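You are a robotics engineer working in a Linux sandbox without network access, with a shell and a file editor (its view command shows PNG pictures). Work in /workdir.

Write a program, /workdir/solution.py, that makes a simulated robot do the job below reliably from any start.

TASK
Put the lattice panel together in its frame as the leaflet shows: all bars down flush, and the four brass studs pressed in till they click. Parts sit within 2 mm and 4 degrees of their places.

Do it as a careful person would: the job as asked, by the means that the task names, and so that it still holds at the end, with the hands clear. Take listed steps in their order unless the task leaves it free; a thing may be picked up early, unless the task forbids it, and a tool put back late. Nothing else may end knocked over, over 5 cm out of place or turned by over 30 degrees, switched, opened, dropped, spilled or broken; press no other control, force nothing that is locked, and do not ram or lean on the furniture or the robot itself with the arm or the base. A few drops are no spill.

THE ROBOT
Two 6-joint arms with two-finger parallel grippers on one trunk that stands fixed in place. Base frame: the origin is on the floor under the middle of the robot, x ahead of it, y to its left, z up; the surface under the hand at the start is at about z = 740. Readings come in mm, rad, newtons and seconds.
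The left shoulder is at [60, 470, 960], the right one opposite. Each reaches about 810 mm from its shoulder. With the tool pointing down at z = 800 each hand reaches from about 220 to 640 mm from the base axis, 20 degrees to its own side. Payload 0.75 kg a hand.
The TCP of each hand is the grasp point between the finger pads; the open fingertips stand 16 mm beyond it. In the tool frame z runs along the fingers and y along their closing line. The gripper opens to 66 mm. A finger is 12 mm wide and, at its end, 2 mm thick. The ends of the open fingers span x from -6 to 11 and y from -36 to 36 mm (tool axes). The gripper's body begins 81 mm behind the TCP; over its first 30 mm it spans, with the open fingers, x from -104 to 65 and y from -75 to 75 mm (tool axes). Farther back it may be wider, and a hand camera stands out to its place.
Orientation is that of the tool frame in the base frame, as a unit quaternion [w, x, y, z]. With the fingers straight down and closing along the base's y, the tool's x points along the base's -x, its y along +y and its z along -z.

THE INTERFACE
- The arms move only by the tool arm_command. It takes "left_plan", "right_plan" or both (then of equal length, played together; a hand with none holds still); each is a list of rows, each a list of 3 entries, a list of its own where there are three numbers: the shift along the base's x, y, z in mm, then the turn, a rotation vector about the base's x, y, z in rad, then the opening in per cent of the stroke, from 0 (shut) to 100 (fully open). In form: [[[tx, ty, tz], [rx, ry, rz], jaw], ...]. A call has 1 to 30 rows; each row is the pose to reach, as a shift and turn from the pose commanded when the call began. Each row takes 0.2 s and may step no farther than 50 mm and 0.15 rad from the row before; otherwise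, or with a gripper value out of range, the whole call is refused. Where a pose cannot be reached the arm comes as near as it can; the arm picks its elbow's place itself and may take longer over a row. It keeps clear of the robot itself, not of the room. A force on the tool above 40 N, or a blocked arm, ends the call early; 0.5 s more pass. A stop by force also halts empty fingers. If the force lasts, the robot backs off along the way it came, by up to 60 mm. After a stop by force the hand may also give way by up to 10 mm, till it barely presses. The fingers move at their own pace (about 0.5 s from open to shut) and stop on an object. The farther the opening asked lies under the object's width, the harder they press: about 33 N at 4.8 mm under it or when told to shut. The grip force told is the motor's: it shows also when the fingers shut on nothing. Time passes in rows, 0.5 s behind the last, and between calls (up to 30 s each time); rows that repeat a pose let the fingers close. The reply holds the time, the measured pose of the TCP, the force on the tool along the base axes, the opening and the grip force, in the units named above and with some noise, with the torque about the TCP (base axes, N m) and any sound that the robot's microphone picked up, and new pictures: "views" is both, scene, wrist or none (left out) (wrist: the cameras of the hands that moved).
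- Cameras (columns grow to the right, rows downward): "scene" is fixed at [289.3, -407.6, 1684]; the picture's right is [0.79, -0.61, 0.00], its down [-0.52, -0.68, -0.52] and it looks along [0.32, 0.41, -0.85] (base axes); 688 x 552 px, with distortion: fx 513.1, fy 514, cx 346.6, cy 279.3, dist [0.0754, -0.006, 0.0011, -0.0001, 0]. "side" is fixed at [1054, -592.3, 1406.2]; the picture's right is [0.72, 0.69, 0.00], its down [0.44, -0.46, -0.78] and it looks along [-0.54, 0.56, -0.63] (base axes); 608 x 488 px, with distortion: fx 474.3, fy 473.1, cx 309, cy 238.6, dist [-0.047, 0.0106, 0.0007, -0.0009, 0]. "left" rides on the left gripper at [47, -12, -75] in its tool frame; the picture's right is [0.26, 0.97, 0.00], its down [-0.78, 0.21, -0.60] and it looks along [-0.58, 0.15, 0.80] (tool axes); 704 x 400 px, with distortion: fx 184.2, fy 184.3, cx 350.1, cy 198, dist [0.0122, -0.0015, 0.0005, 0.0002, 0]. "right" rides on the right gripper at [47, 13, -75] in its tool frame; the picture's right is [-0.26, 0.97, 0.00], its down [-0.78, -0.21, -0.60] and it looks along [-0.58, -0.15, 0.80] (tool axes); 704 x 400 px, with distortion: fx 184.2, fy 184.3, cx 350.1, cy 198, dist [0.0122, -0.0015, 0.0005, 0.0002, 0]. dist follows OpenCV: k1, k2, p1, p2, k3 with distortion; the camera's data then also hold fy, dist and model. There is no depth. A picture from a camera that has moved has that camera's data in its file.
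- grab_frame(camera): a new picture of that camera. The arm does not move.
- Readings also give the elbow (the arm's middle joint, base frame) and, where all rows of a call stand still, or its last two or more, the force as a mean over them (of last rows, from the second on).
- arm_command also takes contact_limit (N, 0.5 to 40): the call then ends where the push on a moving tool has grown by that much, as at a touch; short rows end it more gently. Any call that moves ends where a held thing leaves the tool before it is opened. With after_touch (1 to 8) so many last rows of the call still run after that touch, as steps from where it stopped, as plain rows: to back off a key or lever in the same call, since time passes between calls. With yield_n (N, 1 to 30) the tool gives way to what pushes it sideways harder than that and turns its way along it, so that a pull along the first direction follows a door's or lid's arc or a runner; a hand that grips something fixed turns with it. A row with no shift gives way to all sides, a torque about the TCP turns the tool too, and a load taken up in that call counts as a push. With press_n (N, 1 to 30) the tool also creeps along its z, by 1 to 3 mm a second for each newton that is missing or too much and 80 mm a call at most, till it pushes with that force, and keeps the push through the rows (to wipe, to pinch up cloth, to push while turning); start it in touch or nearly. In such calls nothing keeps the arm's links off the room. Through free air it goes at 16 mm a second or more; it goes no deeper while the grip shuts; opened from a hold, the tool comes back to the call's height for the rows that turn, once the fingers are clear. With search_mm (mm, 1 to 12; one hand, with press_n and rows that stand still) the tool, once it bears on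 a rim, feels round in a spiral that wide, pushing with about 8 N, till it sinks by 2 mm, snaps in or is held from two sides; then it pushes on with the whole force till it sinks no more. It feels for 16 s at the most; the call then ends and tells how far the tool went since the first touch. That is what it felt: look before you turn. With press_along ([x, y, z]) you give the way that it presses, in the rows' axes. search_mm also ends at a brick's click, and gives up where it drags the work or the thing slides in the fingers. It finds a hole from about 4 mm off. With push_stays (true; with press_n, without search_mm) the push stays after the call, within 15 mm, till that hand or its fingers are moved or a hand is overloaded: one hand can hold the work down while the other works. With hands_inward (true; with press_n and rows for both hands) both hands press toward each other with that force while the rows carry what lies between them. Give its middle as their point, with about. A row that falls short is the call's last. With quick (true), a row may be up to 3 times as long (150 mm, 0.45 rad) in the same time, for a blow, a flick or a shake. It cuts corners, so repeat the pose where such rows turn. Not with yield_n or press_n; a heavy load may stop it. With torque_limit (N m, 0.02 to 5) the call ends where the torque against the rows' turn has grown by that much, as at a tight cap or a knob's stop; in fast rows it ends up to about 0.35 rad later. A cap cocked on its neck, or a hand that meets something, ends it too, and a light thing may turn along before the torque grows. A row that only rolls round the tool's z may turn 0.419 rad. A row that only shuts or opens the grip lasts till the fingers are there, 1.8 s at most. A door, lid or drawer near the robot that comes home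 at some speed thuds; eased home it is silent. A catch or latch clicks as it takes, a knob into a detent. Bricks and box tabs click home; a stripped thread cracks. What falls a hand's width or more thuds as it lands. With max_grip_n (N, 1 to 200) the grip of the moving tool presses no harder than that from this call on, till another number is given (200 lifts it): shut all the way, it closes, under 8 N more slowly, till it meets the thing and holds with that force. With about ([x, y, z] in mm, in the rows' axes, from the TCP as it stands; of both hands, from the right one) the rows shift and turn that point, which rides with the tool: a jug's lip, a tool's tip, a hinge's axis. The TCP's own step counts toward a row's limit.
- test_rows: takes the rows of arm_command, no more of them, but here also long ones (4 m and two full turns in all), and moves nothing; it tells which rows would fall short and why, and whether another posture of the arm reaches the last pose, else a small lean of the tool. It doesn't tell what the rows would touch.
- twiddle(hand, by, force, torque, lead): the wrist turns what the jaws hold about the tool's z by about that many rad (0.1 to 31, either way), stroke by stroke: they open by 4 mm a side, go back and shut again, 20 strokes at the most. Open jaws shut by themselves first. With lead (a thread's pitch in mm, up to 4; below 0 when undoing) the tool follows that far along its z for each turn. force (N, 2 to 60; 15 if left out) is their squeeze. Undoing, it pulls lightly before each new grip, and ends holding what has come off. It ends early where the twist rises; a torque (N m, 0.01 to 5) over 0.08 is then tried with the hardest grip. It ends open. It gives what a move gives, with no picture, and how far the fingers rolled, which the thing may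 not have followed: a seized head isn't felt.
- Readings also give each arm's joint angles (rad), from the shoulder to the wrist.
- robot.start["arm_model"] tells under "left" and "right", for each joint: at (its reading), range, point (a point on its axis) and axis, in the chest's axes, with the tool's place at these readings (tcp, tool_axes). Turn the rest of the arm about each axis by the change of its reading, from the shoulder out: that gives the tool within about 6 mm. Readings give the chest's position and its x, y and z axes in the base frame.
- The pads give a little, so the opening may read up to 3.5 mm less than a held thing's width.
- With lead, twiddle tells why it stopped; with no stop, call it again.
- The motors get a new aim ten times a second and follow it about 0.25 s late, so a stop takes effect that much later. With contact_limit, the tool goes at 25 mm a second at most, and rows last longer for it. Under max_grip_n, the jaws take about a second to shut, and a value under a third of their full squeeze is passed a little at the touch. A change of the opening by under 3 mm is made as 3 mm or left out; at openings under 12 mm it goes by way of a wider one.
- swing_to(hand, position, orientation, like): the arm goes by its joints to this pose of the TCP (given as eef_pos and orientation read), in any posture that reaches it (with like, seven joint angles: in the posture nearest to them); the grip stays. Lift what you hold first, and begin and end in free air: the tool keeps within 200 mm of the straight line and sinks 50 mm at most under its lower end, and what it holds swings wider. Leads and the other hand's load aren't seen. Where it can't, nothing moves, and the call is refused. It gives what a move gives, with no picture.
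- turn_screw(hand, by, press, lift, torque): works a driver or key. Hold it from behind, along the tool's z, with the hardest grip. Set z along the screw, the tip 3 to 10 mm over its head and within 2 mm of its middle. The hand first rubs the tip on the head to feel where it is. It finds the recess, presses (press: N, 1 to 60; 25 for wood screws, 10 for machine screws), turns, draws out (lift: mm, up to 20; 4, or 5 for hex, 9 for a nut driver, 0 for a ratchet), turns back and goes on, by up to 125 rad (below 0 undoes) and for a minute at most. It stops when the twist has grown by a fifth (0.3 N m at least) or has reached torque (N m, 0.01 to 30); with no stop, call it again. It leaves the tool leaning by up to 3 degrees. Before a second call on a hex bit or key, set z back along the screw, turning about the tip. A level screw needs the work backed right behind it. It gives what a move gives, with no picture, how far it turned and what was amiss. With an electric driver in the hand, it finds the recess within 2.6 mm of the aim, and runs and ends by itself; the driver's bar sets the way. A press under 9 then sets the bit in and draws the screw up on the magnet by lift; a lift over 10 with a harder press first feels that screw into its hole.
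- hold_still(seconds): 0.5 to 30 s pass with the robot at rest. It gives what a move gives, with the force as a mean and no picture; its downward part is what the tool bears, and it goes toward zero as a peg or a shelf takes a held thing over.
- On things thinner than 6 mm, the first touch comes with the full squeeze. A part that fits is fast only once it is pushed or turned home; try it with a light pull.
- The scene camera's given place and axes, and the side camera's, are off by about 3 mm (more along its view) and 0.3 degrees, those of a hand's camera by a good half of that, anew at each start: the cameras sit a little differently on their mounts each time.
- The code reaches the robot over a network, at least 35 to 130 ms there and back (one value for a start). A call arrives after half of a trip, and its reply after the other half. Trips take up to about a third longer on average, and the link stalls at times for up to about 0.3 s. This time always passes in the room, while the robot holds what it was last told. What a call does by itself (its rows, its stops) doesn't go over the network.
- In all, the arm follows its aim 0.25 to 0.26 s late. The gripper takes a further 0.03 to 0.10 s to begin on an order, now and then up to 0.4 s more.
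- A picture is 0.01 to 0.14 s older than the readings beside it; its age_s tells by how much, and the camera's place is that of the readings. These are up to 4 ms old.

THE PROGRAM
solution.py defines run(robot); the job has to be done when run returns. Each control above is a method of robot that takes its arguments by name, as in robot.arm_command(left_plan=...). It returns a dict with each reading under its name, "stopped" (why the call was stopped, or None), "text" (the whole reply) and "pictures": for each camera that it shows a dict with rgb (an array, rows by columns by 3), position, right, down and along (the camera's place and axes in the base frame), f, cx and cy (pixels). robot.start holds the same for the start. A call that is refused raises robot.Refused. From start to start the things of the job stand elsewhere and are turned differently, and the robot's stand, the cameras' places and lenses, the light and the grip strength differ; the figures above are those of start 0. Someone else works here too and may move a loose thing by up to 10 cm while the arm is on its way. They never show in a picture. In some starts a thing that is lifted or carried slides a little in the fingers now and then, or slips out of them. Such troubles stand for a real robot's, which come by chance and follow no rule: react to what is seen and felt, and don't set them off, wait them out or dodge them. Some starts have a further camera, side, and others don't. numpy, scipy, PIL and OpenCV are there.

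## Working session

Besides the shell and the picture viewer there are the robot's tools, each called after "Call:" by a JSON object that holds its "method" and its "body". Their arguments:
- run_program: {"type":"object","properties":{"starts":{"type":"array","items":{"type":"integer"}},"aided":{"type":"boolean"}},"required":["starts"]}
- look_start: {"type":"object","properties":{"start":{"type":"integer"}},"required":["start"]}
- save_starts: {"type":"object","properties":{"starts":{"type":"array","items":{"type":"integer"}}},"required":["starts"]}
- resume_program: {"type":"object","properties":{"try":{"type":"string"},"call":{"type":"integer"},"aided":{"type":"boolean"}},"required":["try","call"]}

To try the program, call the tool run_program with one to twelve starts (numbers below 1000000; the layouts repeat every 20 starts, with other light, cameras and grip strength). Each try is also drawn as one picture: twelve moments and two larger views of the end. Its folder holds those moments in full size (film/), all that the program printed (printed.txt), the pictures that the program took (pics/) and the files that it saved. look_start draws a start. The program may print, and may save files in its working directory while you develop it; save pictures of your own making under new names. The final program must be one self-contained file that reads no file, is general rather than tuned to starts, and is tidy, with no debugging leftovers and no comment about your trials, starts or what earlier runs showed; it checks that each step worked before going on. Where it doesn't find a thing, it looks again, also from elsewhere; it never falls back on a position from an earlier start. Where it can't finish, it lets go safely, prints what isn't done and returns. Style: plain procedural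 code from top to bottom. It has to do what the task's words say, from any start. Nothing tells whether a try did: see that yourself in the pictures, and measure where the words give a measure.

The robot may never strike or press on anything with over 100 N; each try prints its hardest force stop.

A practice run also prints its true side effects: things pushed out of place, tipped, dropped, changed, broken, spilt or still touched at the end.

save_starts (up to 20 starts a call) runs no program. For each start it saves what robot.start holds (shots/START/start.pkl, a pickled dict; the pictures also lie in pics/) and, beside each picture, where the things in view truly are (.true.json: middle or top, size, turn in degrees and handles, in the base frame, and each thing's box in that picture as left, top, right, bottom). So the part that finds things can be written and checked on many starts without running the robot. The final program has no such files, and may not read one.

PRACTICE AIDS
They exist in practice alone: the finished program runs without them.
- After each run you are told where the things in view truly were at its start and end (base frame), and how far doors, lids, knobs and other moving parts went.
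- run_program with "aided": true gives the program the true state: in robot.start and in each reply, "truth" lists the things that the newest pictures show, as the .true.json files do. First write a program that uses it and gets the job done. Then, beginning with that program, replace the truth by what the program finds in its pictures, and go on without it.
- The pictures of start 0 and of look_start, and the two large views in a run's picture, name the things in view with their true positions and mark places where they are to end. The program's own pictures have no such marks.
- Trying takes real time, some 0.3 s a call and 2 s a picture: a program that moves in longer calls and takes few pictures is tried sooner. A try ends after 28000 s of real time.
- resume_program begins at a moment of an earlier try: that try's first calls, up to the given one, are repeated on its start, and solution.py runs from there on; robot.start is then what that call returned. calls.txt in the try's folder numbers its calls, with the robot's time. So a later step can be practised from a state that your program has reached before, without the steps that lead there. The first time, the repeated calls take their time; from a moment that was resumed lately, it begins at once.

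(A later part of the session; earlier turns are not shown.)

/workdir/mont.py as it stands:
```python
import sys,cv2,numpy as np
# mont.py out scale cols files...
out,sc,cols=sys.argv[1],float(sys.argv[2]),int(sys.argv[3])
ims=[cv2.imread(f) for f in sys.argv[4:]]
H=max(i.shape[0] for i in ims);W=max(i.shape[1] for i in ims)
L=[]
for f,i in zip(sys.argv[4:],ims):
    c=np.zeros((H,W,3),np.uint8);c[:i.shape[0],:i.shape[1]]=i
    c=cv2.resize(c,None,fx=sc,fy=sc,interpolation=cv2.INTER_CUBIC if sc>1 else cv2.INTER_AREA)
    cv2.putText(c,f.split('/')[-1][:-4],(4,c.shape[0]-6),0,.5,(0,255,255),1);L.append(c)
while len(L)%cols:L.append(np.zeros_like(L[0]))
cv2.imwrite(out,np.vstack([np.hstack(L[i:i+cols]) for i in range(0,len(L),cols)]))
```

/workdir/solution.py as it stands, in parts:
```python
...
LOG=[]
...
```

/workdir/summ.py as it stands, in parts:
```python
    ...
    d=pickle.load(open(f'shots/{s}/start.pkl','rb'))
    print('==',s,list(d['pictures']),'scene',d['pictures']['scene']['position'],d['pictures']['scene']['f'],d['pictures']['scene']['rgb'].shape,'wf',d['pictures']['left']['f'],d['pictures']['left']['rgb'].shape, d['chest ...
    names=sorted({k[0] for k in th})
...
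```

```bash
cd /workdir; mkdir -p src; cat > src/00_head.py <<'E'
"""Assemble the lattice panel: long bars, short bars, then the four studs.

Lengths are in mm, angles in rad unless a name or comment says degrees. A pose is
a 4 x 4 matrix in the base frame.
"""
import cv2
import numpy as np
from scipy.spatial import ConvexHull
from scipy.spatial.transform import Rotation

HANDS = ("left", "right")
UP = np.array([0.0, 0.0, 1.0])


# ---------------------------------------------------------------- poses

def turn(vector):
    return Rotation.from_rotvec(vector).as_matrix()


def turn_vector(matrix):
    return Rotation.from_matrix(matrix).as_rotvec()


def pose_of(position, axes=np.eye(3)):
    pose = np.eye(4)
    pose[:3, :3], pose[:3, 3] = axes, position
    return pose


def flat_pose(x, y, z, yaw):
    return pose_of([x, y, z], turn(UP * yaw))


def inverse(pose):
    return pose_of(-pose[:3, :3].T @ pose[:3, 3], pose[:3, :3].T)


def apply(pose, points):
    return np.asarray(points, float) @ pose[:3, :3].T + pose[:3, 3]


def nudged(pose, step):
    """The pose shifted by step[:3] and turned about its own origin by step[3:]."""
    return pose_of(pose[:3, 3] + step[:3], turn(step[3:]) @ pose[:3, :3])


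def difference(goal, pose):
    """The step that nudges pose onto goal."""
    return np.r_[goal[:3, 3] - pose[:3, 3], turn_vector(goal[:3, :3] @ pose[:3, :3].T)]


def yaw_of(pose):
    return np.arctan2(pose[1, 0], pose[0, 0])


def length(vector):
    return float(np.linalg.norm(vector))


E
cat > src/10_shapes.py <<'E'
# ---------------------------------------------------------------- the parts

TABLE_Z = 740.0
PITCH = 42.0                    # from one bar of the lattice to the next
HEIGHT, WIDTH = 24.0, 14.0      # section of a bar
NOTCH, CHAMFER = 15.0, 2.0
RAIL, TENON = 26.0, 12.0
LONG_PLACES = PITCH * (np.arange(4) - 1.5)
SHORT_PLACES = PITCH * (np.arange(6) - 2.5)
INNER = np.array([140.0, 98.0])     # half the frame's opening
HEAD_RADIUS, HEAD_HEIGHT, PIN_RADIUS, PIN_LENGTH = 10.5, 10.0, 3.0, 18.0

# Brightness of an upturned face against the table's, and how far the colour leans to red.
LOOKS = {"table": (1.0, 0.0), "frame": (0.8, 0.3), "teak": (1.0, 0.38), "ash": (1.7, 0.2),
         "brass": (1.0, 0.65), "pine": (1.2, 0.3)}


def block(xs, ys, zs):
    return np.array([[x, y, z] for x in xs for y in ys for z in zs], float)


def tooth(x0, x1, ys, root, tip, chamfers=(CHAMFER, CHAMFER)):
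    """A block between two notches; the edges of its tip that face them are chamfered."""
    back = np.sign(root - tip)
    outline = [(x0, root), (x1, root), (x0, tip + back * chamfers[0]), (x0 + chamfers[0], tip),
               (x1, tip + back * chamfers[1]), (x1 - chamfers[1], tip)]
    return np.array([[x, y, z] for x, z in outline for y in ys], float)


def teeth(places, end, ys, root, tip, end_chamfer=0.0):
    starts, stops = np.r_[-end, places + NOTCH / 2], np.r_[places - NOTCH / 2, end]
    return [tooth(a, b, ys, root, tip, (end_chamfer if a == -end else CHAMFER, end_chamfer if b == end else CHAMFER))
            for a, b in zip(starts, stops)]


def lathe(outline, sides=20):
    angles = np.arange(sides) * 2 * np.pi / sides
    return np.array([[r * np.cos(a), r * np.sin(a), z] for r, z in outline for a in angles])


def shape_of(pieces, look, spacing=1.5):
    """A union of convex pieces: their planes for ray casting, and points along their edges."""
    planes, edges = [], []
    for corners in pieces:
        hull = ConvexHull(corners)
        planes.append(np.unique(hull.equations.round(6), axis=0))
        for i, neighbours in enumerate(hull.neighbors):
            for k, j in enumerate(neighbours):
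                n, m = hull.equations[i, :3], hull.equations[j, :3]
                if i < j and n @ m < 0.9999:
                    a, b = corners[np.delete(hull.simplices[i], k)]
                    count = max(1, int(length(b - a) / spacing))
                    edges += [np.r_[a + (b - a) * (s + 0.5) / count, (b - a) / length(b - a), n, m, length(b - a) / count]
                              for s in range(count)]
    most = max(len(p) for p in planes)
    edges = np.array(edges)
    return {"planes": np.array([np.resize(p, (most, 4)) for p in planes]), "look": look,
            "low": np.array([p.min(0) for p in pieces]), "high": np.array([p.max(0) for p in pieces]),
            "points": edges[:, :3], "tangents": edges[:, 3:6], "faces": edges[:, 6:12].reshape(-1, 2, 3),
            "spans": edges[:, 12], "lottery": np.arange(len(edges)) * 0.618034 % 1}


def frame_shape():
    """The frame's x runs along the long bars; its origin is at half its height."""
    pieces, h = [], HEIGHT / 2
    for axis, places in ((0, SHORT_PLACES), (1, LONG_PLACES)):
        along, out = INNER[axis], INNER[1 - axis]
        ends = (-along - RAIL * (axis == 0), along + RAIL * (axis == 0))
        rail = [block(ends, (out + TENON + 0.5, out + RAIL), (-h, h)), block(ends, (out, out + TENON + 0.5), (-h, 0))]
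        rail += teeth(places, ends[1], (out, out + TENON + 0.5), 0, h)
        for side in (1, -1):
            pieces += [(p * [1, side, 1])[:, [axis, 1 - axis, 2]] for p in rail]
    return shape_of(pieces, "frame")


def long_bar_shape():
    ys, h = (-WIDTH / 2, WIDTH / 2), HEIGHT / 2
    return shape_of([tooth(0.5 - INNER[0], INNER[0] - 0.5, ys, 0, -h)] + teeth(SHORT_PLACES, INNER[0] + TENON, ys, 0, h), "teak")


def short_bar_shape():
    ys, h, end = (-WIDTH / 2, WIDTH / 2), HEIGHT / 2, INNER[1] + TENON
    return shape_of([block((-end, end), ys, (0, h))] + teeth(LONG_PLACES, INNER[1] - 0.5, ys, 0, -h, CHAMFER), "ash")


def stud_shape():
    """The stud's origin is the middle of its head's underside."""
    head = lathe([(HEAD_RADIUS, 0), (HEAD_RADIUS, HEAD_HEIGHT - 3), (HEAD_RADIUS - 3, HEAD_HEIGHT)])
    pin = lathe([(PIN_RADIUS, 0), (PIN_RADIUS, 2 - PIN_LENGTH), (PIN_RADIUS - 1, -PIN_LENGTH)])
    return shape_of([head, pin], "brass", 0.8)


SHAPES = {"frame": frame_shape(), "long": long_bar_shape(), "short": short_bar_shape(), "stud": stud_shape()}


E
cat > src/20_vision.py <<'E'
# ---------------------------------------------------------------- cameras and model fitting

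def camera_of(picture):
    axes = np.array([picture["right"], picture["down"], picture["along"]], float).T
    rgb = cv2.GaussianBlur(picture["rgb"].astype(np.float32), (0, 0), 0.6)
    total = rgb.sum(2)
    grey = (np.ptp(rgb, axis=2) < 0.12 * total) & (total > 0.6 * np.percentile(total, 60)) & (rgb.max(2) < 245)
    table = np.median(rgb[grey], axis=0) if grey.sum() > 500 else np.full(3, 130.0)
    return {"pose": pose_of(picture["position"], Rotation.from_matrix(axes).as_matrix()),
            "focal": np.array([picture["f"], picture.get("fy", picture["f"])]),
            "centre": np.array([picture["cx"], picture["cy"]]), "dist": picture.get("dist", np.zeros(5)),
            "image": (rgb / table).astype(np.float32), "hidden": np.zeros(rgb.shape[:2], bool)}


def project(camera, points):
    """Pixels of points that are given in the camera's own axes."""
    depth = np.maximum(points[..., 2], 1e-3)
    x, y = np.clip(points[..., 0] / depth, -2.6, 2.6), np.clip(points[..., 1] / depth, -2.6, 2.6)
    k1, k2, p1, p2, k3 = camera["dist"]
    r2 = x * x + y * y
    radial = 1 + r2 * (k1 + r2 * (k2 + r2 * k3))
    u = x * radial + 2 * p1 * x * y + p2 * (r2 + 2 * x * x)
    v = y * radial + p1 * (r2 + 2 * y * y) + 2 * p2 * x * y
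    return np.stack([u, v], -1) * camera["focal"] + camera["centre"]


def in_view(camera, pixels):
    rows, columns = camera["hidden"].shape
    u, v = pixels[..., 0].round().astype(int), pixels[..., 1].round().astype(int)
    inside = (u > 2) & (u < columns - 3) & (v > 2) & (v < rows - 3)
    return inside & ~camera["hidden"][v.clip(0, rows - 1), u.clip(0, columns - 1)]


def sample(image, pixels):
    pixels = pixels.astype(np.float32)
    return cv2.remap(image, pixels[..., 0], pixels[..., 1], cv2.INTER_LINEAR, borderMode=cv2.BORDER_REPLICATE)


def tone(rgb):
    """Log brightness and (weighted) redness of colours that are relative to the table's."""
    redness = (rgb[..., 0] - rgb[..., 2]) / (rgb[..., 0] + rgb[..., 2] + 0.08)
    return np.stack([np.log(rgb.mean(-1) + 0.04), 2.5 * redness], -1)


def cast(origin, rays, things):
    """For each ray: how far it gets, the thing it meets (-1: the table) and that face's normal."""
    far = np.where(rays[:, 2] < -1e-6, (TABLE_Z - origin[2]) / np.minimum(rays[:, 2], -1e-6), 1e6)
    met, normals = np.full(len(rays), -1), np.tile(UP, (len(rays), 1))
    for index, thing in enumerate(things):
        shape, axes = SHAPES[thing["kind"]], thing["pose"][:3, :3]
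        start, way = apply(inverse(thing["pose"]), origin), rays @ axes + 1e-9
        a, b = (shape["low"].min(0) - start) / way, (shape["high"].max(0) - start) / way
        near = np.flatnonzero(np.minimum(a, b).max(1).clip(0) < np.maximum(a, b).min(1))
        a, b = (shape["low"] - start) / way[near, None], (shape["high"] - start) / way[near, None]
        ray, piece = np.nonzero(np.minimum(a, b).max(2).clip(0) < np.maximum(a, b).min(2))
        ray, planes = near[ray], shape["planes"][piece]
        slope = np.einsum("nkj,nj->nk", planes[..., :3], way[ray])
        crossing = -(planes[..., :3] @ start + planes[..., 3]) / slope
        entries = np.where(slope < 0, crossing, -np.inf)
        entry = entries.max(1)
        hit = np.flatnonzero((entry > 0) & (entry < np.where(slope > 0, crossing, np.inf).min(1)) & (entry < far[ray]))
        hit = hit[np.argsort(-entry[hit])]
        far[ray[hit]], met[ray[hit]] = entry[hit], index
        normals[ray[hit]] = planes[hit, entries[hit].argmax(1), :3] @ axes.T
    return far, met, normals


def expected_tone(things, met, normals):
    looks = np.array([LOOKS[SHAPES[t["kind"]]["look"]] for t in things] + [LOOKS["table"]])[met]
    shade = np.where(looks[:, 1] > 0.6, 0.9, 0.42 + 0.58 * normals[:, 2].clip(0) ** 1.5)
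    return np.stack([np.log(looks[:, 0] * shade + 0.04), 2.5 * looks[:, 1]], -1)


def edge_points(camera, things, gap=4.0):
    """Points on the edges that the camera should see, with the change of tone across each."""
    eye, to_camera = camera["pose"][:3, 3], inverse(camera["pose"])
    found = []
    for index, thing in enumerate(things):
        if thing.get("unsure"):
            continue
        shape, placed = SHAPES[thing["kind"]], to_camera @ thing["pose"]
        points = apply(placed, shape["points"])
        facing = np.einsum("nkj,nj->nk", shape["faces"] @ placed[:3, :3].T, points) < 0
        crease = (shape["faces"][:, 0] * shape["faces"][:, 1]).sum(1) < 0.8
        keep = np.flatnonzero((points[:, 2] > 12) & ((facing[:, 0] != facing[:, 1]) | (facing[:, 0] & crease)))
        pixels = project(camera, points[keep])
        along = project(camera, points[keep] + 0.1 * shape["tangents"][keep] @ placed[:3, :3].T) - pixels
        size = np.linalg.norm(along, axis=1) + 1e-9
        ok = in_view(camera, pixels) & (shape["lottery"][keep] * gap < 10 * size * shape["spans"][keep])
        found.append(np.c_[np.full(len(keep), index), shape["points"][keep], points[keep], along[:, ::-1] * [-1, 1] / size[:, None]][ok])
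    found = np.vstack(found)
    owner, points, across = found[:, 0].astype(int), found[:, 4:7], found[:, 7:9]
    aside = np.c_[across / camera["focal"], np.zeros(len(found))] * points[:, 2:]
    rays = np.vstack([points, points - aside, points + aside]) @ camera["pose"][:3, :3].T
    far, met, normals = cast(eye, rays, things)
    tones = expected_tone(things, met, normals).reshape(3, -1, 2)
    step, met = tones[2] - tones[1], met.reshape(3, -1)
    unsure = np.array([bool(t.get("unsure")) for t in things] + [False])
    ok = (far[:len(found)] > 1 - 0.4 / np.linalg.norm(points, axis=1)) & (np.linalg.norm(step, axis=1) > 0.25)
    ok &= ((met[1] == owner) | (met[2] == owner)) & ~unsure[met[1]] & ~unsure[met[2]]
    return {"owner": owner[ok], "local": found[ok, 1:4], "across": across[ok], "step": step[ok], "tones": tones[1:, ok]}


def edge_profiles(camera, edges, pixels, reach):
    """How well each pixel across each edge point looks like that edge, and where its steepest spot is."""
    offsets = np.arange(-reach - 3, reach + 4)
    across = edges["across"][:, None]
    line = pixels[:, None] + offsets[None, :, None] * across
    rgb = sum(sample(camera["image"], line + k * across[..., ::-1] * [-1, 1]) for k in (-1, 0, 1)) / 3
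    slope = np.linalg.norm(rgb[:, 2:] - rgb[:, :-2], axis=2)
    before, here, after = slope[:, 1:-3], slope[:, 2:-2], slope[:, 3:-1]
    tones = tone(rgb)
    change = (tones[:, 5:-1] + tones[:, 4:-2] - tones[:, 2:-4] - tones[:, 1:-5]) / 2
    size = np.linalg.norm(change, axis=2) + 1e-6
    wanted = np.linalg.norm(edges["step"], axis=1)[:, None]
    agreement = np.einsum("nsj,nj->ns", change, edges["step"]) / size / wanted
    score = ((agreement - 0.3) / 0.5).clip(0, 1) * (size / (0.45 * wanted)).clip(0, 1) ** 2
    score *= (here >= before) & (here > after) & in_view(camera, line[:, 3:-3])
    exact = offsets[3:-3] + 0.5 * (after - before) / np.maximum(2 * here - before - after, 1e-6)
    return score, exact


def edge_pixels(camera, things, edges):
    poses = np.array([t["pose"] for t in things])[edges["owner"]]
    arms = np.einsum("nij,nj->ni", poses[:, :3, :3], edges["local"])
    points = apply(inverse(camera["pose"]), arms + poses[:, :3, 3])
    return project(camera, points), points, arms


def fit(camera, things, spread, reaches=(14, 10, 7, 5, 3, 2, 2)):
    """Move the camera and the things till their edges lie on the picture's.

    spread is a 6 x k matrix whose columns are the likely errors of the camera's pose; a thing's own
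    "spread" is the same for it, and a thing that is "held" rides with the camera. Each thing gets
    "seen" (edge points in view) and "match" (the share of them that the picture bears out).
    """
    movers = [camera] + things
    bases = [spread] + [t.get("spread", np.zeros((6, 0))) for t in things]
    first = np.cumsum([0] + [b.shape[1] for b in bases])
    held = np.array([bool(t.get("held")) for t in things])
    state, stiffness = np.zeros(first[-1]), np.eye(first[-1])
    for reach in reaches:
        edges = edge_points(camera, things, 4.0 if reach < 6 else 7.0)
        owner = edges["owner"]
        if len(owner) == 0:
            break
        start = edge_pixels(camera, things, edges)[0]
        score, exact = edge_profiles(camera, edges, start, reach + 1)
        for width in np.array([0.7, 0.5, 0.35, 0.3]) * reach:
            pixels, points, arms = edge_pixels(camera, things, edges)
            misses = exact - ((pixels - start) * edges["across"]).sum(1)[:, None]
            weights = score * np.exp(-0.5 * (misses / width) ** 2)
            rows, best = np.arange(len(owner)), weights.argmax(1)
            miss, weight = misses[rows, best], weights[rows, best] / (2.0 * width) ** 2
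            pull = edges["across"] * camera["focal"] / points[:, 2:]
            pull = np.c_[pull, -(pull * points[:, :2]).sum(1) / points[:, 2]] @ camera["pose"][:3, :3].T
            rays = points @ camera["pose"][:3, :3].T
            jacobian = np.zeros((len(owner), first[-1]))
            jacobian[:, :first[1]] = -(np.c_[pull, np.cross(rays, pull)] * ~held[owner, None]) @ spread
            for index in range(len(things)):
                mine = owner == index
                jacobian[mine, first[index + 1]:first[index + 2]] = np.c_[pull[mine], np.cross(arms[mine], pull[mine])] @ bases[index + 1]
            stiffness = jacobian.T @ (jacobian * weight[:, None]) + np.eye(first[-1])
            change = np.linalg.solve(stiffness, jacobian.T @ (weight * miss) - state)
            state += change
            before = inverse(camera["pose"])
            for mover, basis, a, b in zip(movers, bases, first, first[1:]):
                if mover.get("held"):
                    mover["pose"] = camera["pose"] @ before @ mover["pose"]
                mover["pose"] = nudged(mover["pose"], basis @ change[a:b])
    covariance = np.linalg.inv(stiffness)
    good = np.zeros(0, bool) if len(owner) == 0 else (np.abs(miss) < 1.0) & (score[rows, best] > 0.3)
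    for index, (mover, basis, a, b) in enumerate(zip(movers, bases, first, first[1:])):
        mine = (owner == index - 1) if index else np.ones(len(owner), bool)
        mover["seen"], mover["match"] = int(mine.sum()), good[mine].sum() / max(mine.sum(), 1)
        mover["doubt"] = basis @ covariance[a:b, a:b] @ basis.T


E
cat > dev.py <<'E'
import glob,pickle,json,sys,time
for _f in sorted(glob.glob('/workdir/src/[0-8]*.py')): exec(compile(open(_f).read(),_f,'exec'))
np.set_printoptions(linewidth=200,suppress=True,precision=2)
def truth_things(L):
    out=[]
    for t in L:
        k={'long teak bar':'long','short ash bar':'short','brass stud':'stud','lattice frame':'frame'}.get(t['name'])
        if k:
            c=list(t['centre']); 
            if k=='stud': c[2]+=14-HEAD_HEIGHT
            out.append(dict(kind=k,pose=flat_pose(*c,np.radians(t['yaw']))))
    return out
def overlay(camera,things,sc=2,gap=3.0):
    im=np.clip(camera['image']*140,0,255)[:,:,::-1].astype(np.uint8).copy()
    im[camera['hidden']]//=2; im[camera['hidden'],0]+=40
    im=cv2.resize(im,None,fx=sc,fy=sc,interpolation=cv2.INTER_CUBIC)
    e=edge_points(camera,things,gap)
    if len(e['owner']):
        px=edge_pixels(camera,things,e)[0]; s,x=edge_profiles(camera,e,px,2)
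        ok=((s>.3)&(np.abs(x)<1)).any(1)
        for p,o in zip(px,ok):
            cv2.circle(im,tuple((((p+.5)*sc-.5)*8).round().astype(int).tolist()),6,(0,255,0) if o else (255,0,255),-1,cv2.LINE_AA,3)
    return im
def all_truth(s):
    th={}
    for f in glob.glob(f'/workdir/shots/{s}/pics/*.true.json'):
        for t in json.load(open(f))['things']: th[(t['name'],tuple(t['centre']))]=t
    th[('lattice frame',(572.,40.,752.))]=dict(name='lattice frame',centre=[572,40,752],yaw=-90)
    return truth_things([th[k] for k in sorted(th)])
E
cat > an2.py <<'E'
from dev import *
L=pickle.load(open('runs/004_start0/log.pkl','rb'))
ims=[]
for e in L['log']:
    for h,p in e['r'].get('pictures',{}).items():
        if h not in HANDS: continue
        t0=time.time()
        c=camera_of(p); th=all_truth(0); P0=c['pose'].copy()
        raw=p['rgb'].astype(np.float32); m=(cv2.blur(raw,(5,5)).max(2)<50)&(np.ptp(cv2.blur(raw,(5,5)),axis=2)<14)
        c['hidden']=cv2.dilate(cv2.morphologyEx(m.astype(np.uint8),cv2.MORPH_OPEN,np.ones((5,5))),np.ones((9,9)))>0
        fit(c,th,np.diag([8,8,8,.06,.06,.06]),(30,24,18,14,10,7,5))
        for t in th:
            if t['kind']!='frame': t['spread']=np.diag([.5,.5,0,0,0,.007])[:,[0,1,5]]
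        fit(c,th,np.diag([8,8,8,.06,.06,.06]),(7,5,3,2,2))
        q=e['r'][h+'_orientation'];T=pose_of(e['r'][h+'_eef_pos'],Rotation.from_quat(q[1:]+q[:1]).as_matrix())
        d=difference(c['pose']@inverse(P0)@T,T)
        print(e['tag'],h,d[:3],np.degrees(d[3:]),np.degrees(T[:3,:3].T@d[3:]),c['seen'],round(c['match'],2),round(time.time()-t0,2))
        ims.append(overlay(c,th))
for i,im in enumerate(ims): cv2.imwrite(f'pics/o{i:02d}.png',im)
E
python3 an2.py;  python3 mont.py pics/a.png .6 2 pics/o0{1,2,5,7,8}.png pics/o1{0,1,2}.png
```

```text
studs right [-0.32  4.17  0.47] [-0.35 -0.01  0.07] [ 0.35  0.05 -0.06] 936 0.74 0.66
studs2 right [0.8  1.94 1.48] [-0.64  0.04  0.19] [ 0.63  0.15 -0.18] 916 0.78 0.45
studs3 right [ 2.31  2.72 -0.76] [-0.3  -0.03 -0.13] [ 0.33 -0.02 -0.05] 664 0.81 0.7
bars right [ 0.4  -2.26 -2.45] [-0.14 -0.34  0.15] [ 0.06 -0.34 -0.2 ] 1379 0.73 1.24
bars2 right [ 0.22  3.02 -2.44] [-0.16  0.06  0.06] [ 0.03  0.17 -0.08] 1414 0.65 1.5
corner right [ 1.52 -0.55 -2.92] [ 0.19 -0.3  -0.13] [ 0.1  -0.35  0.11] 1389 0.75 0.81
corner2 right [ 0.27  1.64 -2.4 ] [-0.13 -0.15 -0.01] [ 0.2  -0.01 -0.01] 1233 0.72 0.7
slot1 right [-2.07  1.95 -2.65] [-0.16  0.    0.09] [-0.05  0.16 -0.06] 722 0.74 0.6
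ash left [-3.38 -1.01  4.01] [0.35 0.04 0.26] [-0.26  0.26 -0.23] 1337 0.84 0.75
ash2 left [-1.25 -0.4   1.79] [-0.18 -0.    0.13] [ 0.09 -0.02 -0.2 ] 834 0.86 0.47
lcorner left [-0.41  4.96  0.76] [ 0.11 -0.57  0.72] [-0.64 -0.3  -0.6 ] 1190 0.78 0.63
lslot left [-1.48  1.22  2.12] [-0.07  0.01 -0.51] [ 0.25 -0.    0.45] 943 0.84 0.56
lhole left [-4.54 -4.56  1.26] [0.22 0.07 0.15] [-0.21  0.17 -0.05] 441 0.76 0.57
```

View /workdir/pics/a.png

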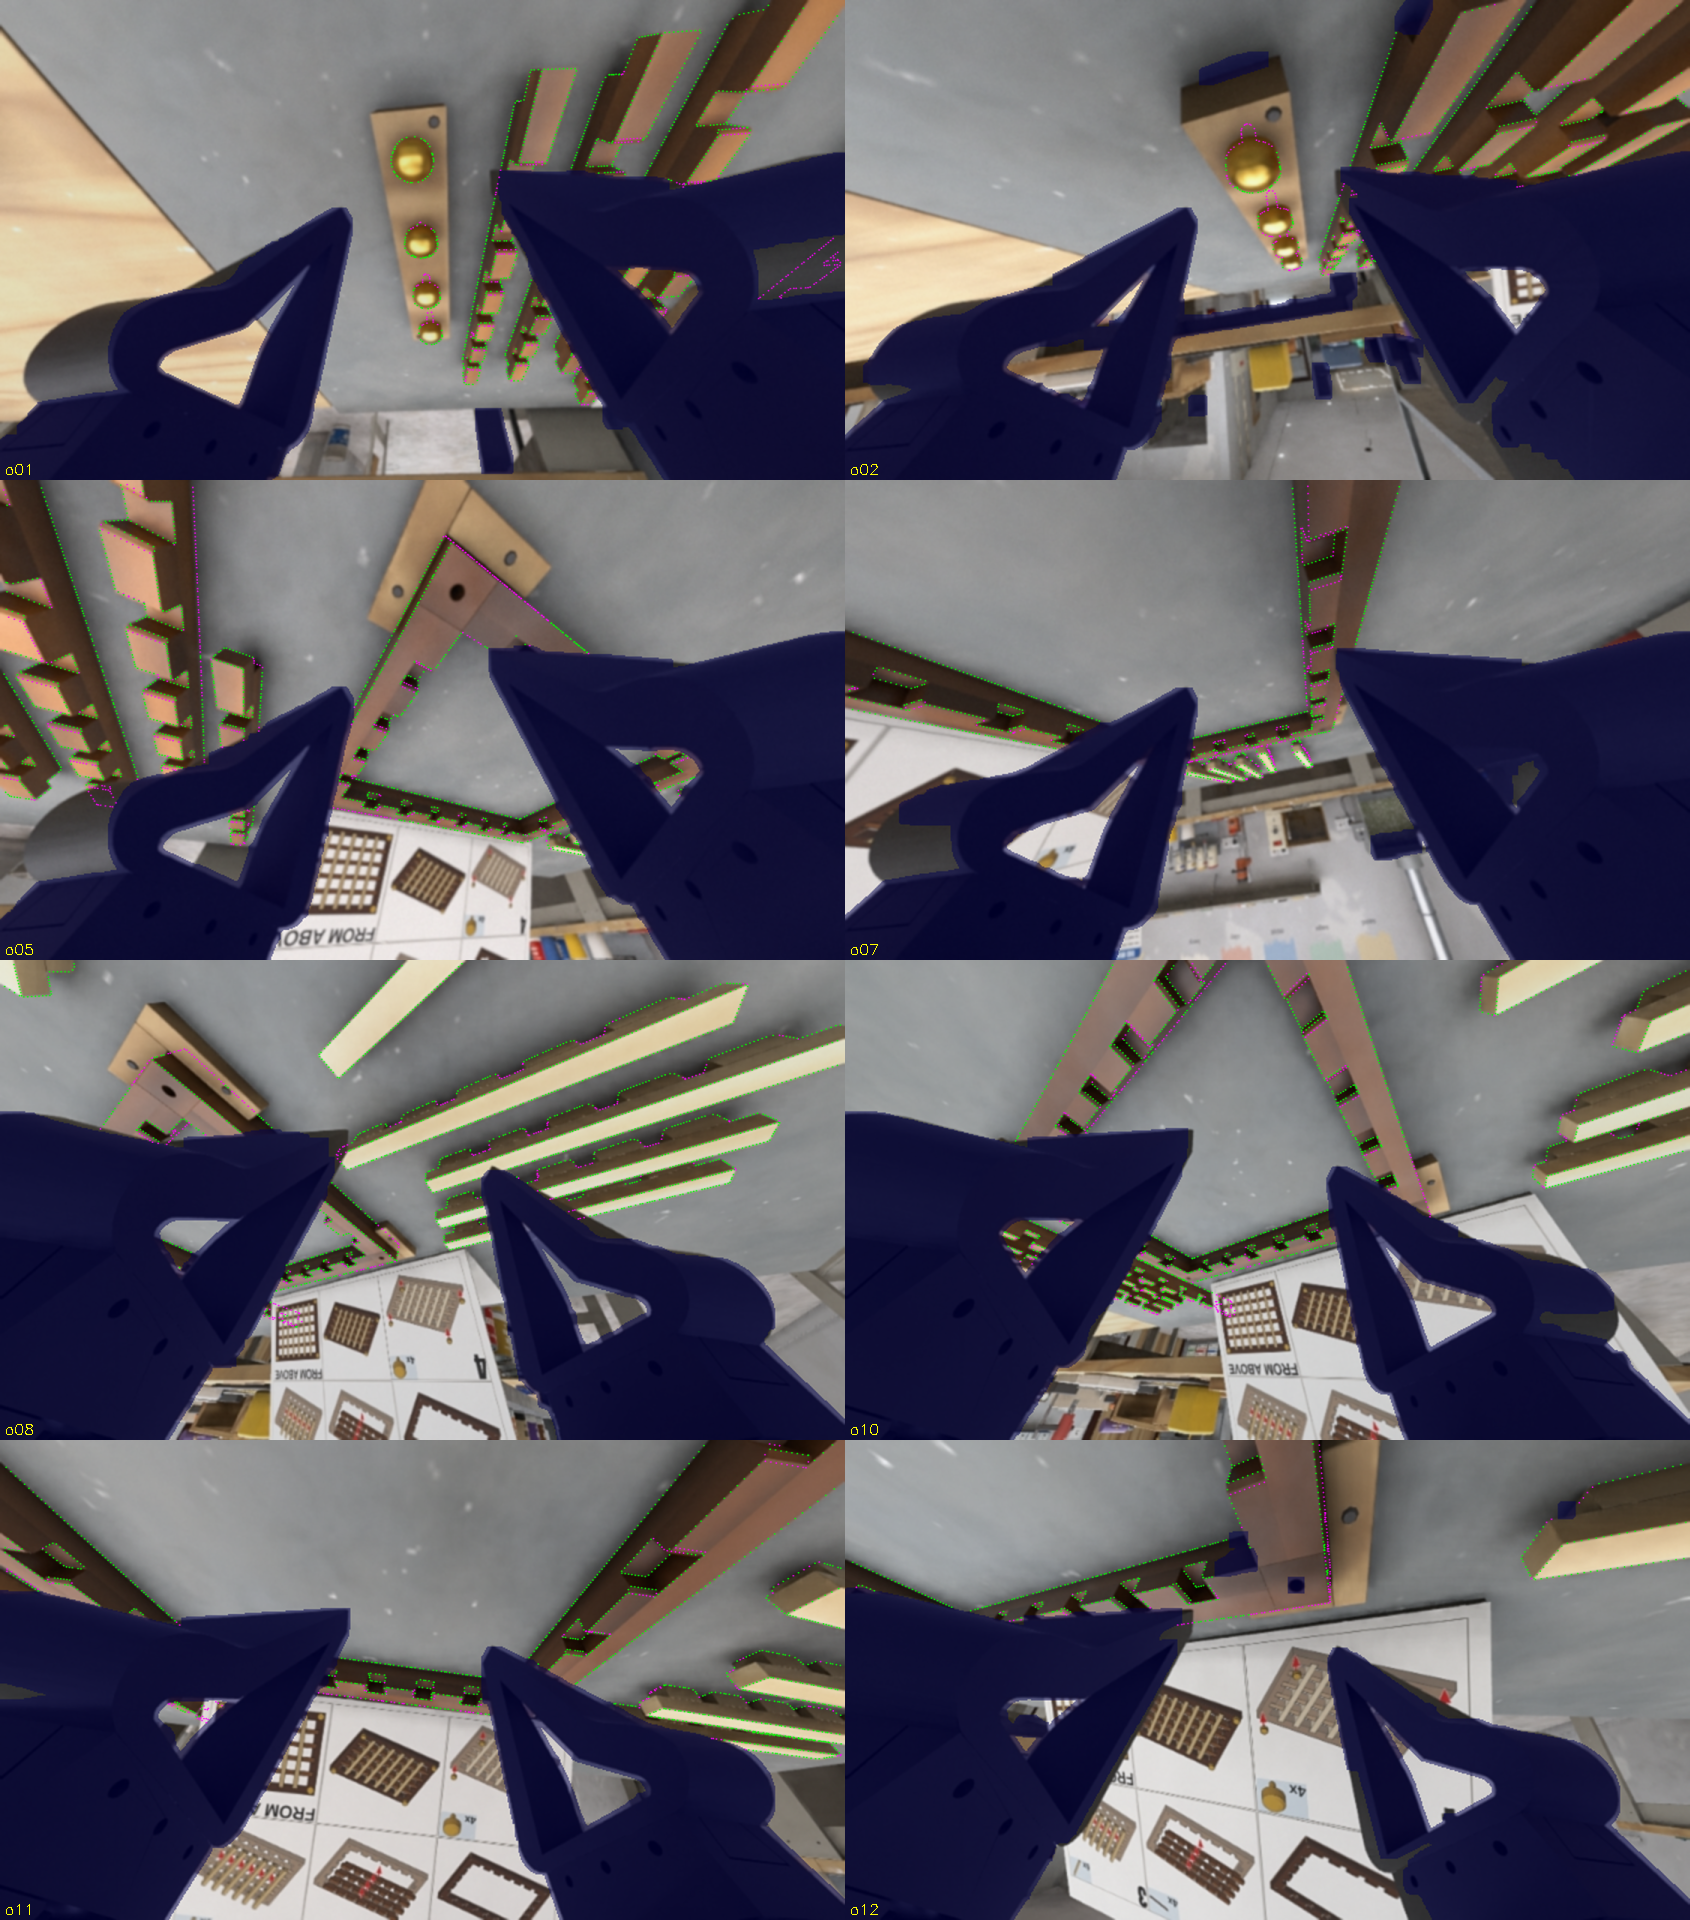

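```bash
cd /workdir; cat > lib1.py <<'E'
import pickle,time
S={};LOG=[]
np.set_printoptions(linewidth=200,suppress=True,precision=1)
def model_of(m):
    idx=[i for i,a in enumerate(m['axis']) if any(a)]
    ax=np.array(m['axis'],float)[idx]
    return dict(idx=idx,at=np.array(m['at'])[idx],axes=ax/np.linalg.norm(ax,axis=1)[:,None],points=np.array(m['point'])[idx]+[0,0,960],
       tool=pose_of(np.array(m['tcp'])+[0,0,960],Rotation.from_matrix(np.array(m['tool_axes']).T).as_matrix()),range=np.array(m['range'])[idx])
def forward(m,q):
    T=np.eye(4);A=[];P=[]
    for ax,p,d,r in zip(m['axes'],m['points'],q-m['at'],turn(m['axes']*(q-m['at'])[:,None])):
        A.append(T[:3,:3]@ax);P.append(apply(T,p));T=T@pose_of(p-r@p,r)
    T=T@m['tool'];A=np.array(A)
    return T,np.vstack([np.cross(A,T[:3,3]-P).T,A.T])
def ik(m,T,q):
    q=np.array(q,float)
    for i in range(80):
        A,J=forward(m,q);d=np.linalg.solve(J,difference(T,A));d*=min(1,.15/np.abs(d).max());q+=d
        if np.abs(d).max()<1e-7:return q
    raise ValueError('ik')
def tool(p,yaw,lean,roll=0):
    d=np.radians
    return pose_of(p,turn([0,0,d(yaw)])@turn([d(roll),0,0])@turn([0,-d(lean),0])@np.diag([-1.,1,-1]))
def rpose(r,h):
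    q=r[h+'_orientation'];return pose_of(r[h+'_eef_pos'],Rotation.from_quat(list(q[1:])+[q[0]]).as_matrix())
def rq(r,h): return np.array(r[h+'_joint angles'])[S[h]['m']['idx']]
def init(robot):
    S['robot']=robot
    for h in HANDS:
        m=model_of(robot.start['arm_model'][h]);S[h]=dict(m=m,q=m['at'].copy(),jaw=100)
def note(r,tag,h):
    S['r']=r;LOG.append(dict(tag=tag,r=r,h=h,q=S[h]['q'].copy(),jaw=S[h]['jaw']))
    d=difference(rpose(r,h),forward(S[h]['m'],S[h]['q'])[0])
    print(f"{tag:8s} t={r['t']:.1f} {h[0]}",np.array(r[h+'_eef_pos']),'err',d[:3],'dq',((S[h]['q']-rq(r,h))*1000).round().astype(int),'F',r[h+'_contact_force'],'op',r[h+'_opening'],r[h+'_grip_force'],r['stopped'] or '', [l for l in r['text'].split('\n') if not l.startswith(('left','right','chest','t:'))] or '')
def jmove(h,q=None,jaw=None,hold=0,views='none',tag='',step=30,lin=False,**kw):
    c=S[h];q=c['q'] if q is None else q;jaw=c['jaw'] if jaw is None else jaw
    T0=forward(c['m'],c['q'])[0];d=difference(forward(c['m'],q)[0],T0)
    n=int(max(1,np.ceil(length(d[:3])/step),np.ceil(np.abs(q-c['q']).sum()/.13)));n=min(n,30-hold)
    rows=[]
    for k in range(1,n+hold+1):
        e=d*min(1,k/n) if lin else difference(forward(c['m'],c['q']+(q-c['q'])*min(1,k/n))[0],T0)
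        rows.append([e[:3].tolist(),e[3:].tolist(),float(jaw)])
    r=S['robot'].arm_command(**{h+'_plan':rows},views=views,**kw);c.update(q=q.copy(),jaw=jaw);note(r,tag,h);return r
def move(h,T,**kw): return jmove(h,ik(S[h]['m'],T,S[h]['q']),**kw)
def swing(h,T,tag='swing'):
    q=ik(S[h]['m'],T,S[h]['q']);x=Rotation.from_matrix(T[:3,:3]).as_quat()
    r=S['robot'].swing_to(hand=h,position=T[:3,3].tolist(),orientation=[x[3],*x[:3]],like=np.insert(q,2,0).tolist());S[h]['q']=q;note(r,tag,h);return r
def grab(cam,tag=''):
    r=S['robot'].grab_frame(camera=cam);LOG.append(dict(tag=tag,r=r,h=cam,q=None));return r
def save(): pickle.dump(dict(start=S['robot'].start,log=LOG),open('log.pkl','wb'))
E
cat > exp2.py <<'E'
def run(robot):
    init(robot);t0=time.time()
    try:
        for h,s in (('left',1),('right',-1)):
            swing(h,tool([400,250*s,900],-20*s,-15))
            for o in (66,45,30,14,0):
                jmove(h,jaw=o/.66,hold=4,views='wrist',tag='jaw')
            jmove(h,jaw=30)
        h='right'
        T=tool([520,-50,835],50,15)
        swing(h,T);q0=S[h]['q'].copy()
        amp=np.array([20,24,30,24,24,24])*1e-3;per=np.array([24,32,28,20,26,22])
        for k in range(64):
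            jmove(h,q0+amp*2/np.pi*np.arcsin(np.sin(2*np.pi*k/per)),hold=1,views='wrist',tag='stair')
        jmove(h,q0,tag='back',hold=2)
        swing(h,T)
        for i in range(3):
            move(h,tool([560,-260,830],0,35),tag='far',hold=2)
            jmove(h,q0,tag='back',hold=2)
        swing(h,T)
        print(time.time()-t0)
    finally: save()
E
cat src/00_head.py lib1.py exp2.py > solution.py
```

```text
(no output)
```

Call:
{"method": "run_program", "body": {"starts": [1]}}

```text
start 1: the program ran to its end; ended at 132 s after 88 calls; force stops 0; side effects: none; picture: runs/005_start1/film.png
truly, at the start (base frame, mm): long teak bar middle [537.0, -182.0, 752.0], turned -2.0 degrees; long teak bar middle [616.0, -230.0, 752.0], turned -4.0 degrees; long teak bar middle [568.0, -280.0, 752.0], turned -3.0 degrees; long teak bar middle [611.0, -327.0, 752.0], turned 3.0 degrees; short ash bar middle [385.0, 338.0, 752.0], turned -121.0 degrees; short ash bar middle [513.0, 415.0, 752.0], turned -84.0 degrees; short ash bar middle [573.0, 403.0, 752.0], turned -89.0 degrees; short ash bar middle [610.0, 363.0, 752.0], turned -91.0 degrees; short ash bar middle [647.0, 366.0, 752.0], turned -88.0 degrees; short ash bar middle [710.0, 386.0, 752.0], turned -103.0 degrees; brass stud middle [509.0, -380.0, 758.0], turned -90.0 degrees; brass stud middle [561.0, -380.0, 758.0], turned -90.0 degrees; brass stud middle [613.0, -380.0, 758.0], turned -90.0 degrees; brass stud middle [665.0, -380.0, 758.0], turned -90.0 degrees; lattice frame middle [572.0, 40.0, 752.0], turned -90.0 degrees
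truly, at the end (base frame, mm): long teak bar middle [537.0, -182.0, 752.0], turned -2.0 degrees; long teak bar middle [616.0, -230.0, 752.0], turned -4.0 degrees; long teak bar middle [568.0, -280.0, 752.0], turned -3.0 degrees; long teak bar middle [611.0, -327.0, 752.0], turned 3.0 degrees; short ash bar middle [385.0, 338.0, 752.0], turned -121.0 degrees; short ash bar middle [513.0, 415.0, 752.0], turned -84.0 degrees; short ash bar middle [573.0, 403.0, 752.0], turned -89.0 degrees; short ash bar middle [610.0, 363.0, 752.0], turned -91.0 degrees; short ash bar middle [647.0, 366.0, 752.0], turned -88.0 degrees; short ash bar middle [710.0, 386.0, 752.0], turned -103.0 degrees; brass stud middle [509.0, -380.0, 758.0], turned -90.0 degrees; brass stud middle [561.0, -380.0, 758.0], turned -90.0 degrees; brass stud middle [613.0, -380.0, 758.0], turned -90.0 degrees; brass stud middle [665.0, -380.0, 758.0], turned -90.0 degrees; lattice frame middle [572.0, 40.0, 752.0], turned -90.0 degrees; leaflet middle [841.0, 40.0, 873.0], turned -90.0 degrees
1.5] err [ -2.3  -5.8 -27.1] dq [  5 -40  -7   1   6 -10] F [12.3, 10.6, -2.6] op 19.9 0.1  
stair    t=80.2 r [512.5 -48.1 821.3] err [ -3.4  -6.6 -27.4] dq [  3 -43  -1   5  -8 -10] F [-0.8, 0.4, -2.1] op 19.9 0.0  
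stair    t=81.3 r [512.1 -48.7 822.6] err [ -4.8  -4.1 -26.3] dq [  0 -40  -2   0  -3 -11] F [4.1, 5.8, -2.5] op 19.9 0.1  
stair    t=82.3 r [511.2 -49.2 822.6] err [ -5.4  -2.8 -26.5] dq [ -4 -42  -1   5  -2  -8] F [11.3, 11.0, -2.2] op 19.9 0.0  
stair    t=83.3 r [509.1 -50.1 821.9] err [ -6.8  -1.4 -23.7] dq [ -7 -37  -1   3  -6 -11] F [4.0, 5.2, -1.9] op 19.9 0.1  
stair    t=84.3 r [509.7 -51.6 821.9] err [ -5.4  -0.6 -20.2] dq [ -5 -34   4   1  -6 -10] F [1.7, 2.1, -1.3] op 19.9 0.0  
stair    t=85.3 r [509.  -54.8 820.4] err [ -5.9  -1.9 -18.4] dq [ -6 -31   3   2 -13 -10] F [-6.7, -5.2, -1.1] op 19.9 0.1  
stair    t=86.3 r [510.9 -54.6 820.5] err [ -4.2  -0.4 -15.2] dq [ -5 -28   9   4 -10 -12] F [2.7, 3.7, 1.0] op 19.9 0.0  
stair    t=87.4 r [510.2 -56.3 817. ] err [ -5.2  -0.7 -15.6] dq [ -6 -25   1   4  -6  -8] F [6.0, 5.8, -0.5] op 19.9 0.2  
stair    t=88.4 r [510.8 -57.6 816.4] err [ -4.8  -0.6 -13.1] dq [ -7 -22   4   7  -8  -3] F [-0.7, 0.4, -0.2] op 19.9 0.0  
stair    t=89.5 r [512.  -58.6 815.3] err [ -3.9  -0.2 -11.1] dq [ -5 -19   3   2  -7   1] F [-1.0, -0.4, 1.9] op 19.9 0.0  
back     t=90.8 r [517.9 -55.3 822.1] err [ -2.1  -5.3 -12.9] dq [  5 -16  -6  -3  -7   3] F [-10.4, -9.3, 1.3] op 19.9 0.1  
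swing    t=91.6 r [517.9 -55.2 822.1] err [ -2.1  -5.2 -12.9] dq [  5 -18  -6  -3  -7   3] F [-3.6, -4.6, 1.1] op 19.9 0.1  
far      t=98.2 r [ 554.  -259.8  811.5] err [ -6.    0.2 -18.5] dq [ -4 -33  -1 -11  -1  11] F [7.0, 4.8, -3.8] op 19.9 0.1  
back     t=104.8 r [516.7 -55.5 823. ] err [ -3.3  -5.5 -12. ] dq [  2  -7 -24   1   5  -5] F [-11.0, -9.5, 1.9] op 19.9 0.0  
far      t=111.4 r [ 554.1 -259.3  811.7] err [ -5.9   0.7 -18.3] dq [ -5 -35   2 -14  -3  16] F [7.2, 3.8, -2.8] op 19.9 0.0  
back     t=118.0 r [515.8 -55.4 822.2] err [ -4.2  -5.4 -12.8] dq [  0  -7 -22   3   2  -7] F [-10.4, -8.6, 1.4] op 19.9 0.1  
far      t=124.6 r [ 554.6 -259.6  810.2] err [ -5.4   0.4 -19.8] dq [ -4 -38   2  -5   0  11] F [6.5, 5.2, -3.9] op 19.9 0.0  
back     t=131.3 r [517.2 -55.8 822.9] err [ -2.8  -5.8 -12.1] dq [  2  -9 -20   6   2 -11] F [-10.0, -9.9, -0.2] op 19.9 0.0  
swing    t=132.1 r [517.  -54.9 822.3] err [ -3.   -4.9 -12.7] dq [  2 -14 -12   1  -3  -7] F [-9.7, -8.4, 0.3] op 19.9 0.0  
184.21204924583435
```

```bash
cd /workdir; head -16 runs/005_start1/printed.txt | cut -c1-200; python3 -c "import matplotlib; print(matplotlib.__version__)"; cat > an3.py <<'E'
from dev import *
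exec(open('lib1.py').read())
L=pickle.load(open('runs/005_start1/log.pkl','rb'));h='right';m=model_of(L['start']['arm_model'][h])
def dark_mask(p):
    raw=cv2.blur(p['rgb'].astype(np.float32),(5,5)); mm=(raw.max(2)<70)&(np.ptp(raw,axis=2)<14)
    return cv2.dilate(cv2.morphologyEx(mm.astype(np.uint8),cv2.MORPH_OPEN,np.ones((5,5))),np.ones((9,9)))>0
out=[];th=all_truth(1);corr=np.eye(4)
for e in L['log']:
    if e['tag']!='stair':continue
    r=e['r'];p=r['pictures'][h];c=camera_of(p);c['hidden']=dark_mask(p);P0=c['pose'].copy()
    if not out:
        mount=inverse(rpose(r,h))@P0;print(mount)
    for t in th: t['unsure']=t['kind']!='frame'
    c['pose']=P0@corr
    fit(c,th,np.diag([8,8,8,.06,.06,.06]),(30,24,18,14,10,7,5,3,2,2) if not out else (10,7,5,3,2,2))
    corr=inverse(P0)@c['pose']
    qm=np.array(r[h+'_joint angles'])[m['idx']]
    out.append(np.r_[e['q'],qm,ik(m,P0@inverse(mount),qm),ik(m,c['pose']@inverse(mount),qm),c['match'],difference(c['pose']@inverse(mount),P0@inverse(mount))])
out=np.array(out);np.save('stair.npy',out);print(out[:,24].min(),out[:,25:].mean(0)*[1,1,1,57,57,57],out[:,25:].std(0)*[1,1,1,57,57,57])
cv2.imwrite('pics/b.png',overlay(c,th))
E
python3 an3.py
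```

```text
swing    t=1.3 l [399.6 250.6 897.2] err [-0.4  0.6 -2.8] dq [-3 -3 -4  7  5 -9] F [1.4, -1.6, 2.0] op 66.1 0.1  
jaw      t=3.0 l [399.2 250.7 896.5] err [-0.8  0.7 -3.5] dq [-3 -5 -8  7  6 -9] F [2.2, -1.7, 2.9] op 66.1 0.0  
jaw      t=4.8 l [398.5 250.  896.2] err [-1.5 -0.  -3.8] dq [-3 -5 -8  0  6 -5] F [-0.6, -0.4, 1.8] op 45.1 0.2  
jaw      t=6.6 l [398.4 250.2 896. ] err [-1.6  0.2 -4. ] dq [-3 -5 -8  0  6 -5] F [0.0, 0.0, 1.1] op 30.0 0.1  
jaw      t=8.4 l [398.  250.4 895.1] err [-2.   0.4 -4.9] dq [-3 -7 -8  0  5 -5] F [-1.4, 1.0, 0.4] op 14.0 0.1  
jaw      t=10.0 l [397.5 250.8 895. ] err [-2.5  0.8 -5. ] dq [-3 -8 -8  1  1 -5] F [-3.5, 1.4, 1.0] op 0.0 26.3  
         t=11.0 l [397.7 250.7 894.8] err [-2.3  0.7 -5.2] dq [-3 -8 -8  1  3 -5] F [-0.8, -0.5, 1.2] op 19.9 0.0  
swing    t=12.2 r [ 398.9 -250.5  897.2] err [-1.1 -0.5 -2.8] dq [ -3  -5  -4   3   3 -10] F [0.0, 1.4, 2.9] op 66.1 0.0  
jaw      t=13.8 r [ 398.4 -250.2  896.2] err [-1.6 -0.2 -3.8] dq [-3 -5 -6  1  5 -9] F [0.1, 0.9, 3.1] op 66.1 0.0  
jaw      t=15.6 r [ 398.3 -250.6  895.4] err [-1.7 -0.6 -4.6] dq [-3 -7 -8  1  5 -3] F [-0.9, -0.5, 1.3] op 45.1 0.1  
jaw      t=17.4 r [ 397.9 -250.6  894.5] err [-2.1 -0.6 -5.5] dq [ -3 -10  -8   1   1  -3] F [-1.3, -0.8, 1.7] op 30.0 0.1  
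jaw      t=19.4 r [ 397.5 -250.3  894.4] err [-2.5 -0.3 -5.6] dq [ -3 -10  -8   0   1  -3] F [0.1, 1.6, 1.5] op 14.0 0.1  
jaw      t=21.3 r [ 397.9 -250.2  894.1] err [-2.1 -0.2 -5.9] dq [ -1 -10  -8   0   5  -3] F [1.3, 1.7, 1.1] op 0.0 25.8  
         t=22.3 r [ 397.2 -251.2  894. ] err [-2.8 -1.2 -6. ] dq [ -1 -10  -8   0   1  -3] F [-0.9, -1.0, 0.4] op 19.9 0.0  
swing    t=23.9 r [515.3 -55.5 821.7] err [ -4.7  -5.5 -13.3] dq [  2 -14 -12  -3 -12  -9] F [-9.9, -7.6, 0.9] op 19.9 0.1  
stair    t=24.9 r [516.8 -53.9 822.4] err [ -3.2  -3.9 -12.6] dq [  2 -16  -8  -3  -3  -5] F [-4.9, -4.2, 0.5] op 19.9 0.0  
[[ -0.3  -0.8  -0.6  46.9]
 [  1.   -0.2  -0.2  12.7]
 [ -0.   -0.6   0.8 -75.5]
 [  0.    0.    0.    1. ]]
0.5781710914454278 [ 0.1  0.3 -1.5 -0.8  0.1 -0.6] [0.1 0.2 0.1 0.1 0.  0. ]Traceback (most recent call last):
  File "<string>", line 1, in <module>
    import matplotlib; print(matplotlib.__version__)
    ^^^^^^^^^^^^^^^^^
ModuleNotFoundError: No module named 'matplotlib'
```

```bash
cd /workdir; cat >> dev.py <<'E'
def plots(panels,path,cols=2,W=800,H=300):
    C=[(200,0,0),(0,0,220),(0,150,0),(0,0,0),(200,0,200),(0,160,200)];ims=[]
    for title,series in panels:
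        im=np.full((H,W,3),255,np.uint8)
        series=[(np.arange(len(s)),np.asarray(s)) if not isinstance(s,tuple) else (np.asarray(s[0]),np.asarray(s[1])) for s in series]
        X=np.concatenate([s[0] for s in series]);Y=np.concatenate([s[1] for s in series])
        fx=lambda x:50+(x-X.min())/(np.ptp(X)+1e-9)*(W-60); fy=lambda y:H-20-(y-Y.min())/(np.ptp(Y)+1e-9)*(H-40)
        for y in np.linspace(Y.min(),Y.max(),5): cv2.line(im,(50,int(fy(y))),(W,int(fy(y))),(220,)*3);cv2.putText(im,'%.1f'%y,(0,int(fy(y))),0,.4,(0,0,0))
        for x in np.linspace(X.min(),X.max(),5): cv2.putText(im,'%.1f'%x,(int(fx(x))-25,H-4),0,.4,(0,0,0))
        for (x,y),c in zip(series,C*5):
            P=np.c_[fx(x),fy(y)].round().astype(np.int32);cv2.polylines(im,[P],False,c,1,cv2.LINE_AA)
            for p in P:cv2.circle(im,tuple(p.tolist()),2,c,-1)
        cv2.putText(im,title,(60,14),0,.5,(0,0,0));ims.append(im)
    while len(ims)%cols:ims.append(ims[0]*0)
    cv2.imwrite(path,np.vstack([np.hstack(ims[i:i+cols]) for i in range(0,len(ims),cols)]))
E
python3 -c "
from dev import *
o=np.load('stair.npy');q0=o[0,:6]
plots([('j%d cmd blue, motor red, cam-read green, true black'%j,[(o[:,j+6*k]-q0[j])*1000 for k in range(4)]) for j in range(6)]+[('pos err',list(o[:,25:28].T)),('rot err',list(o[:,28:31].T*57.3))],'pics/a.png')
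"
```

```text
(no output)
```

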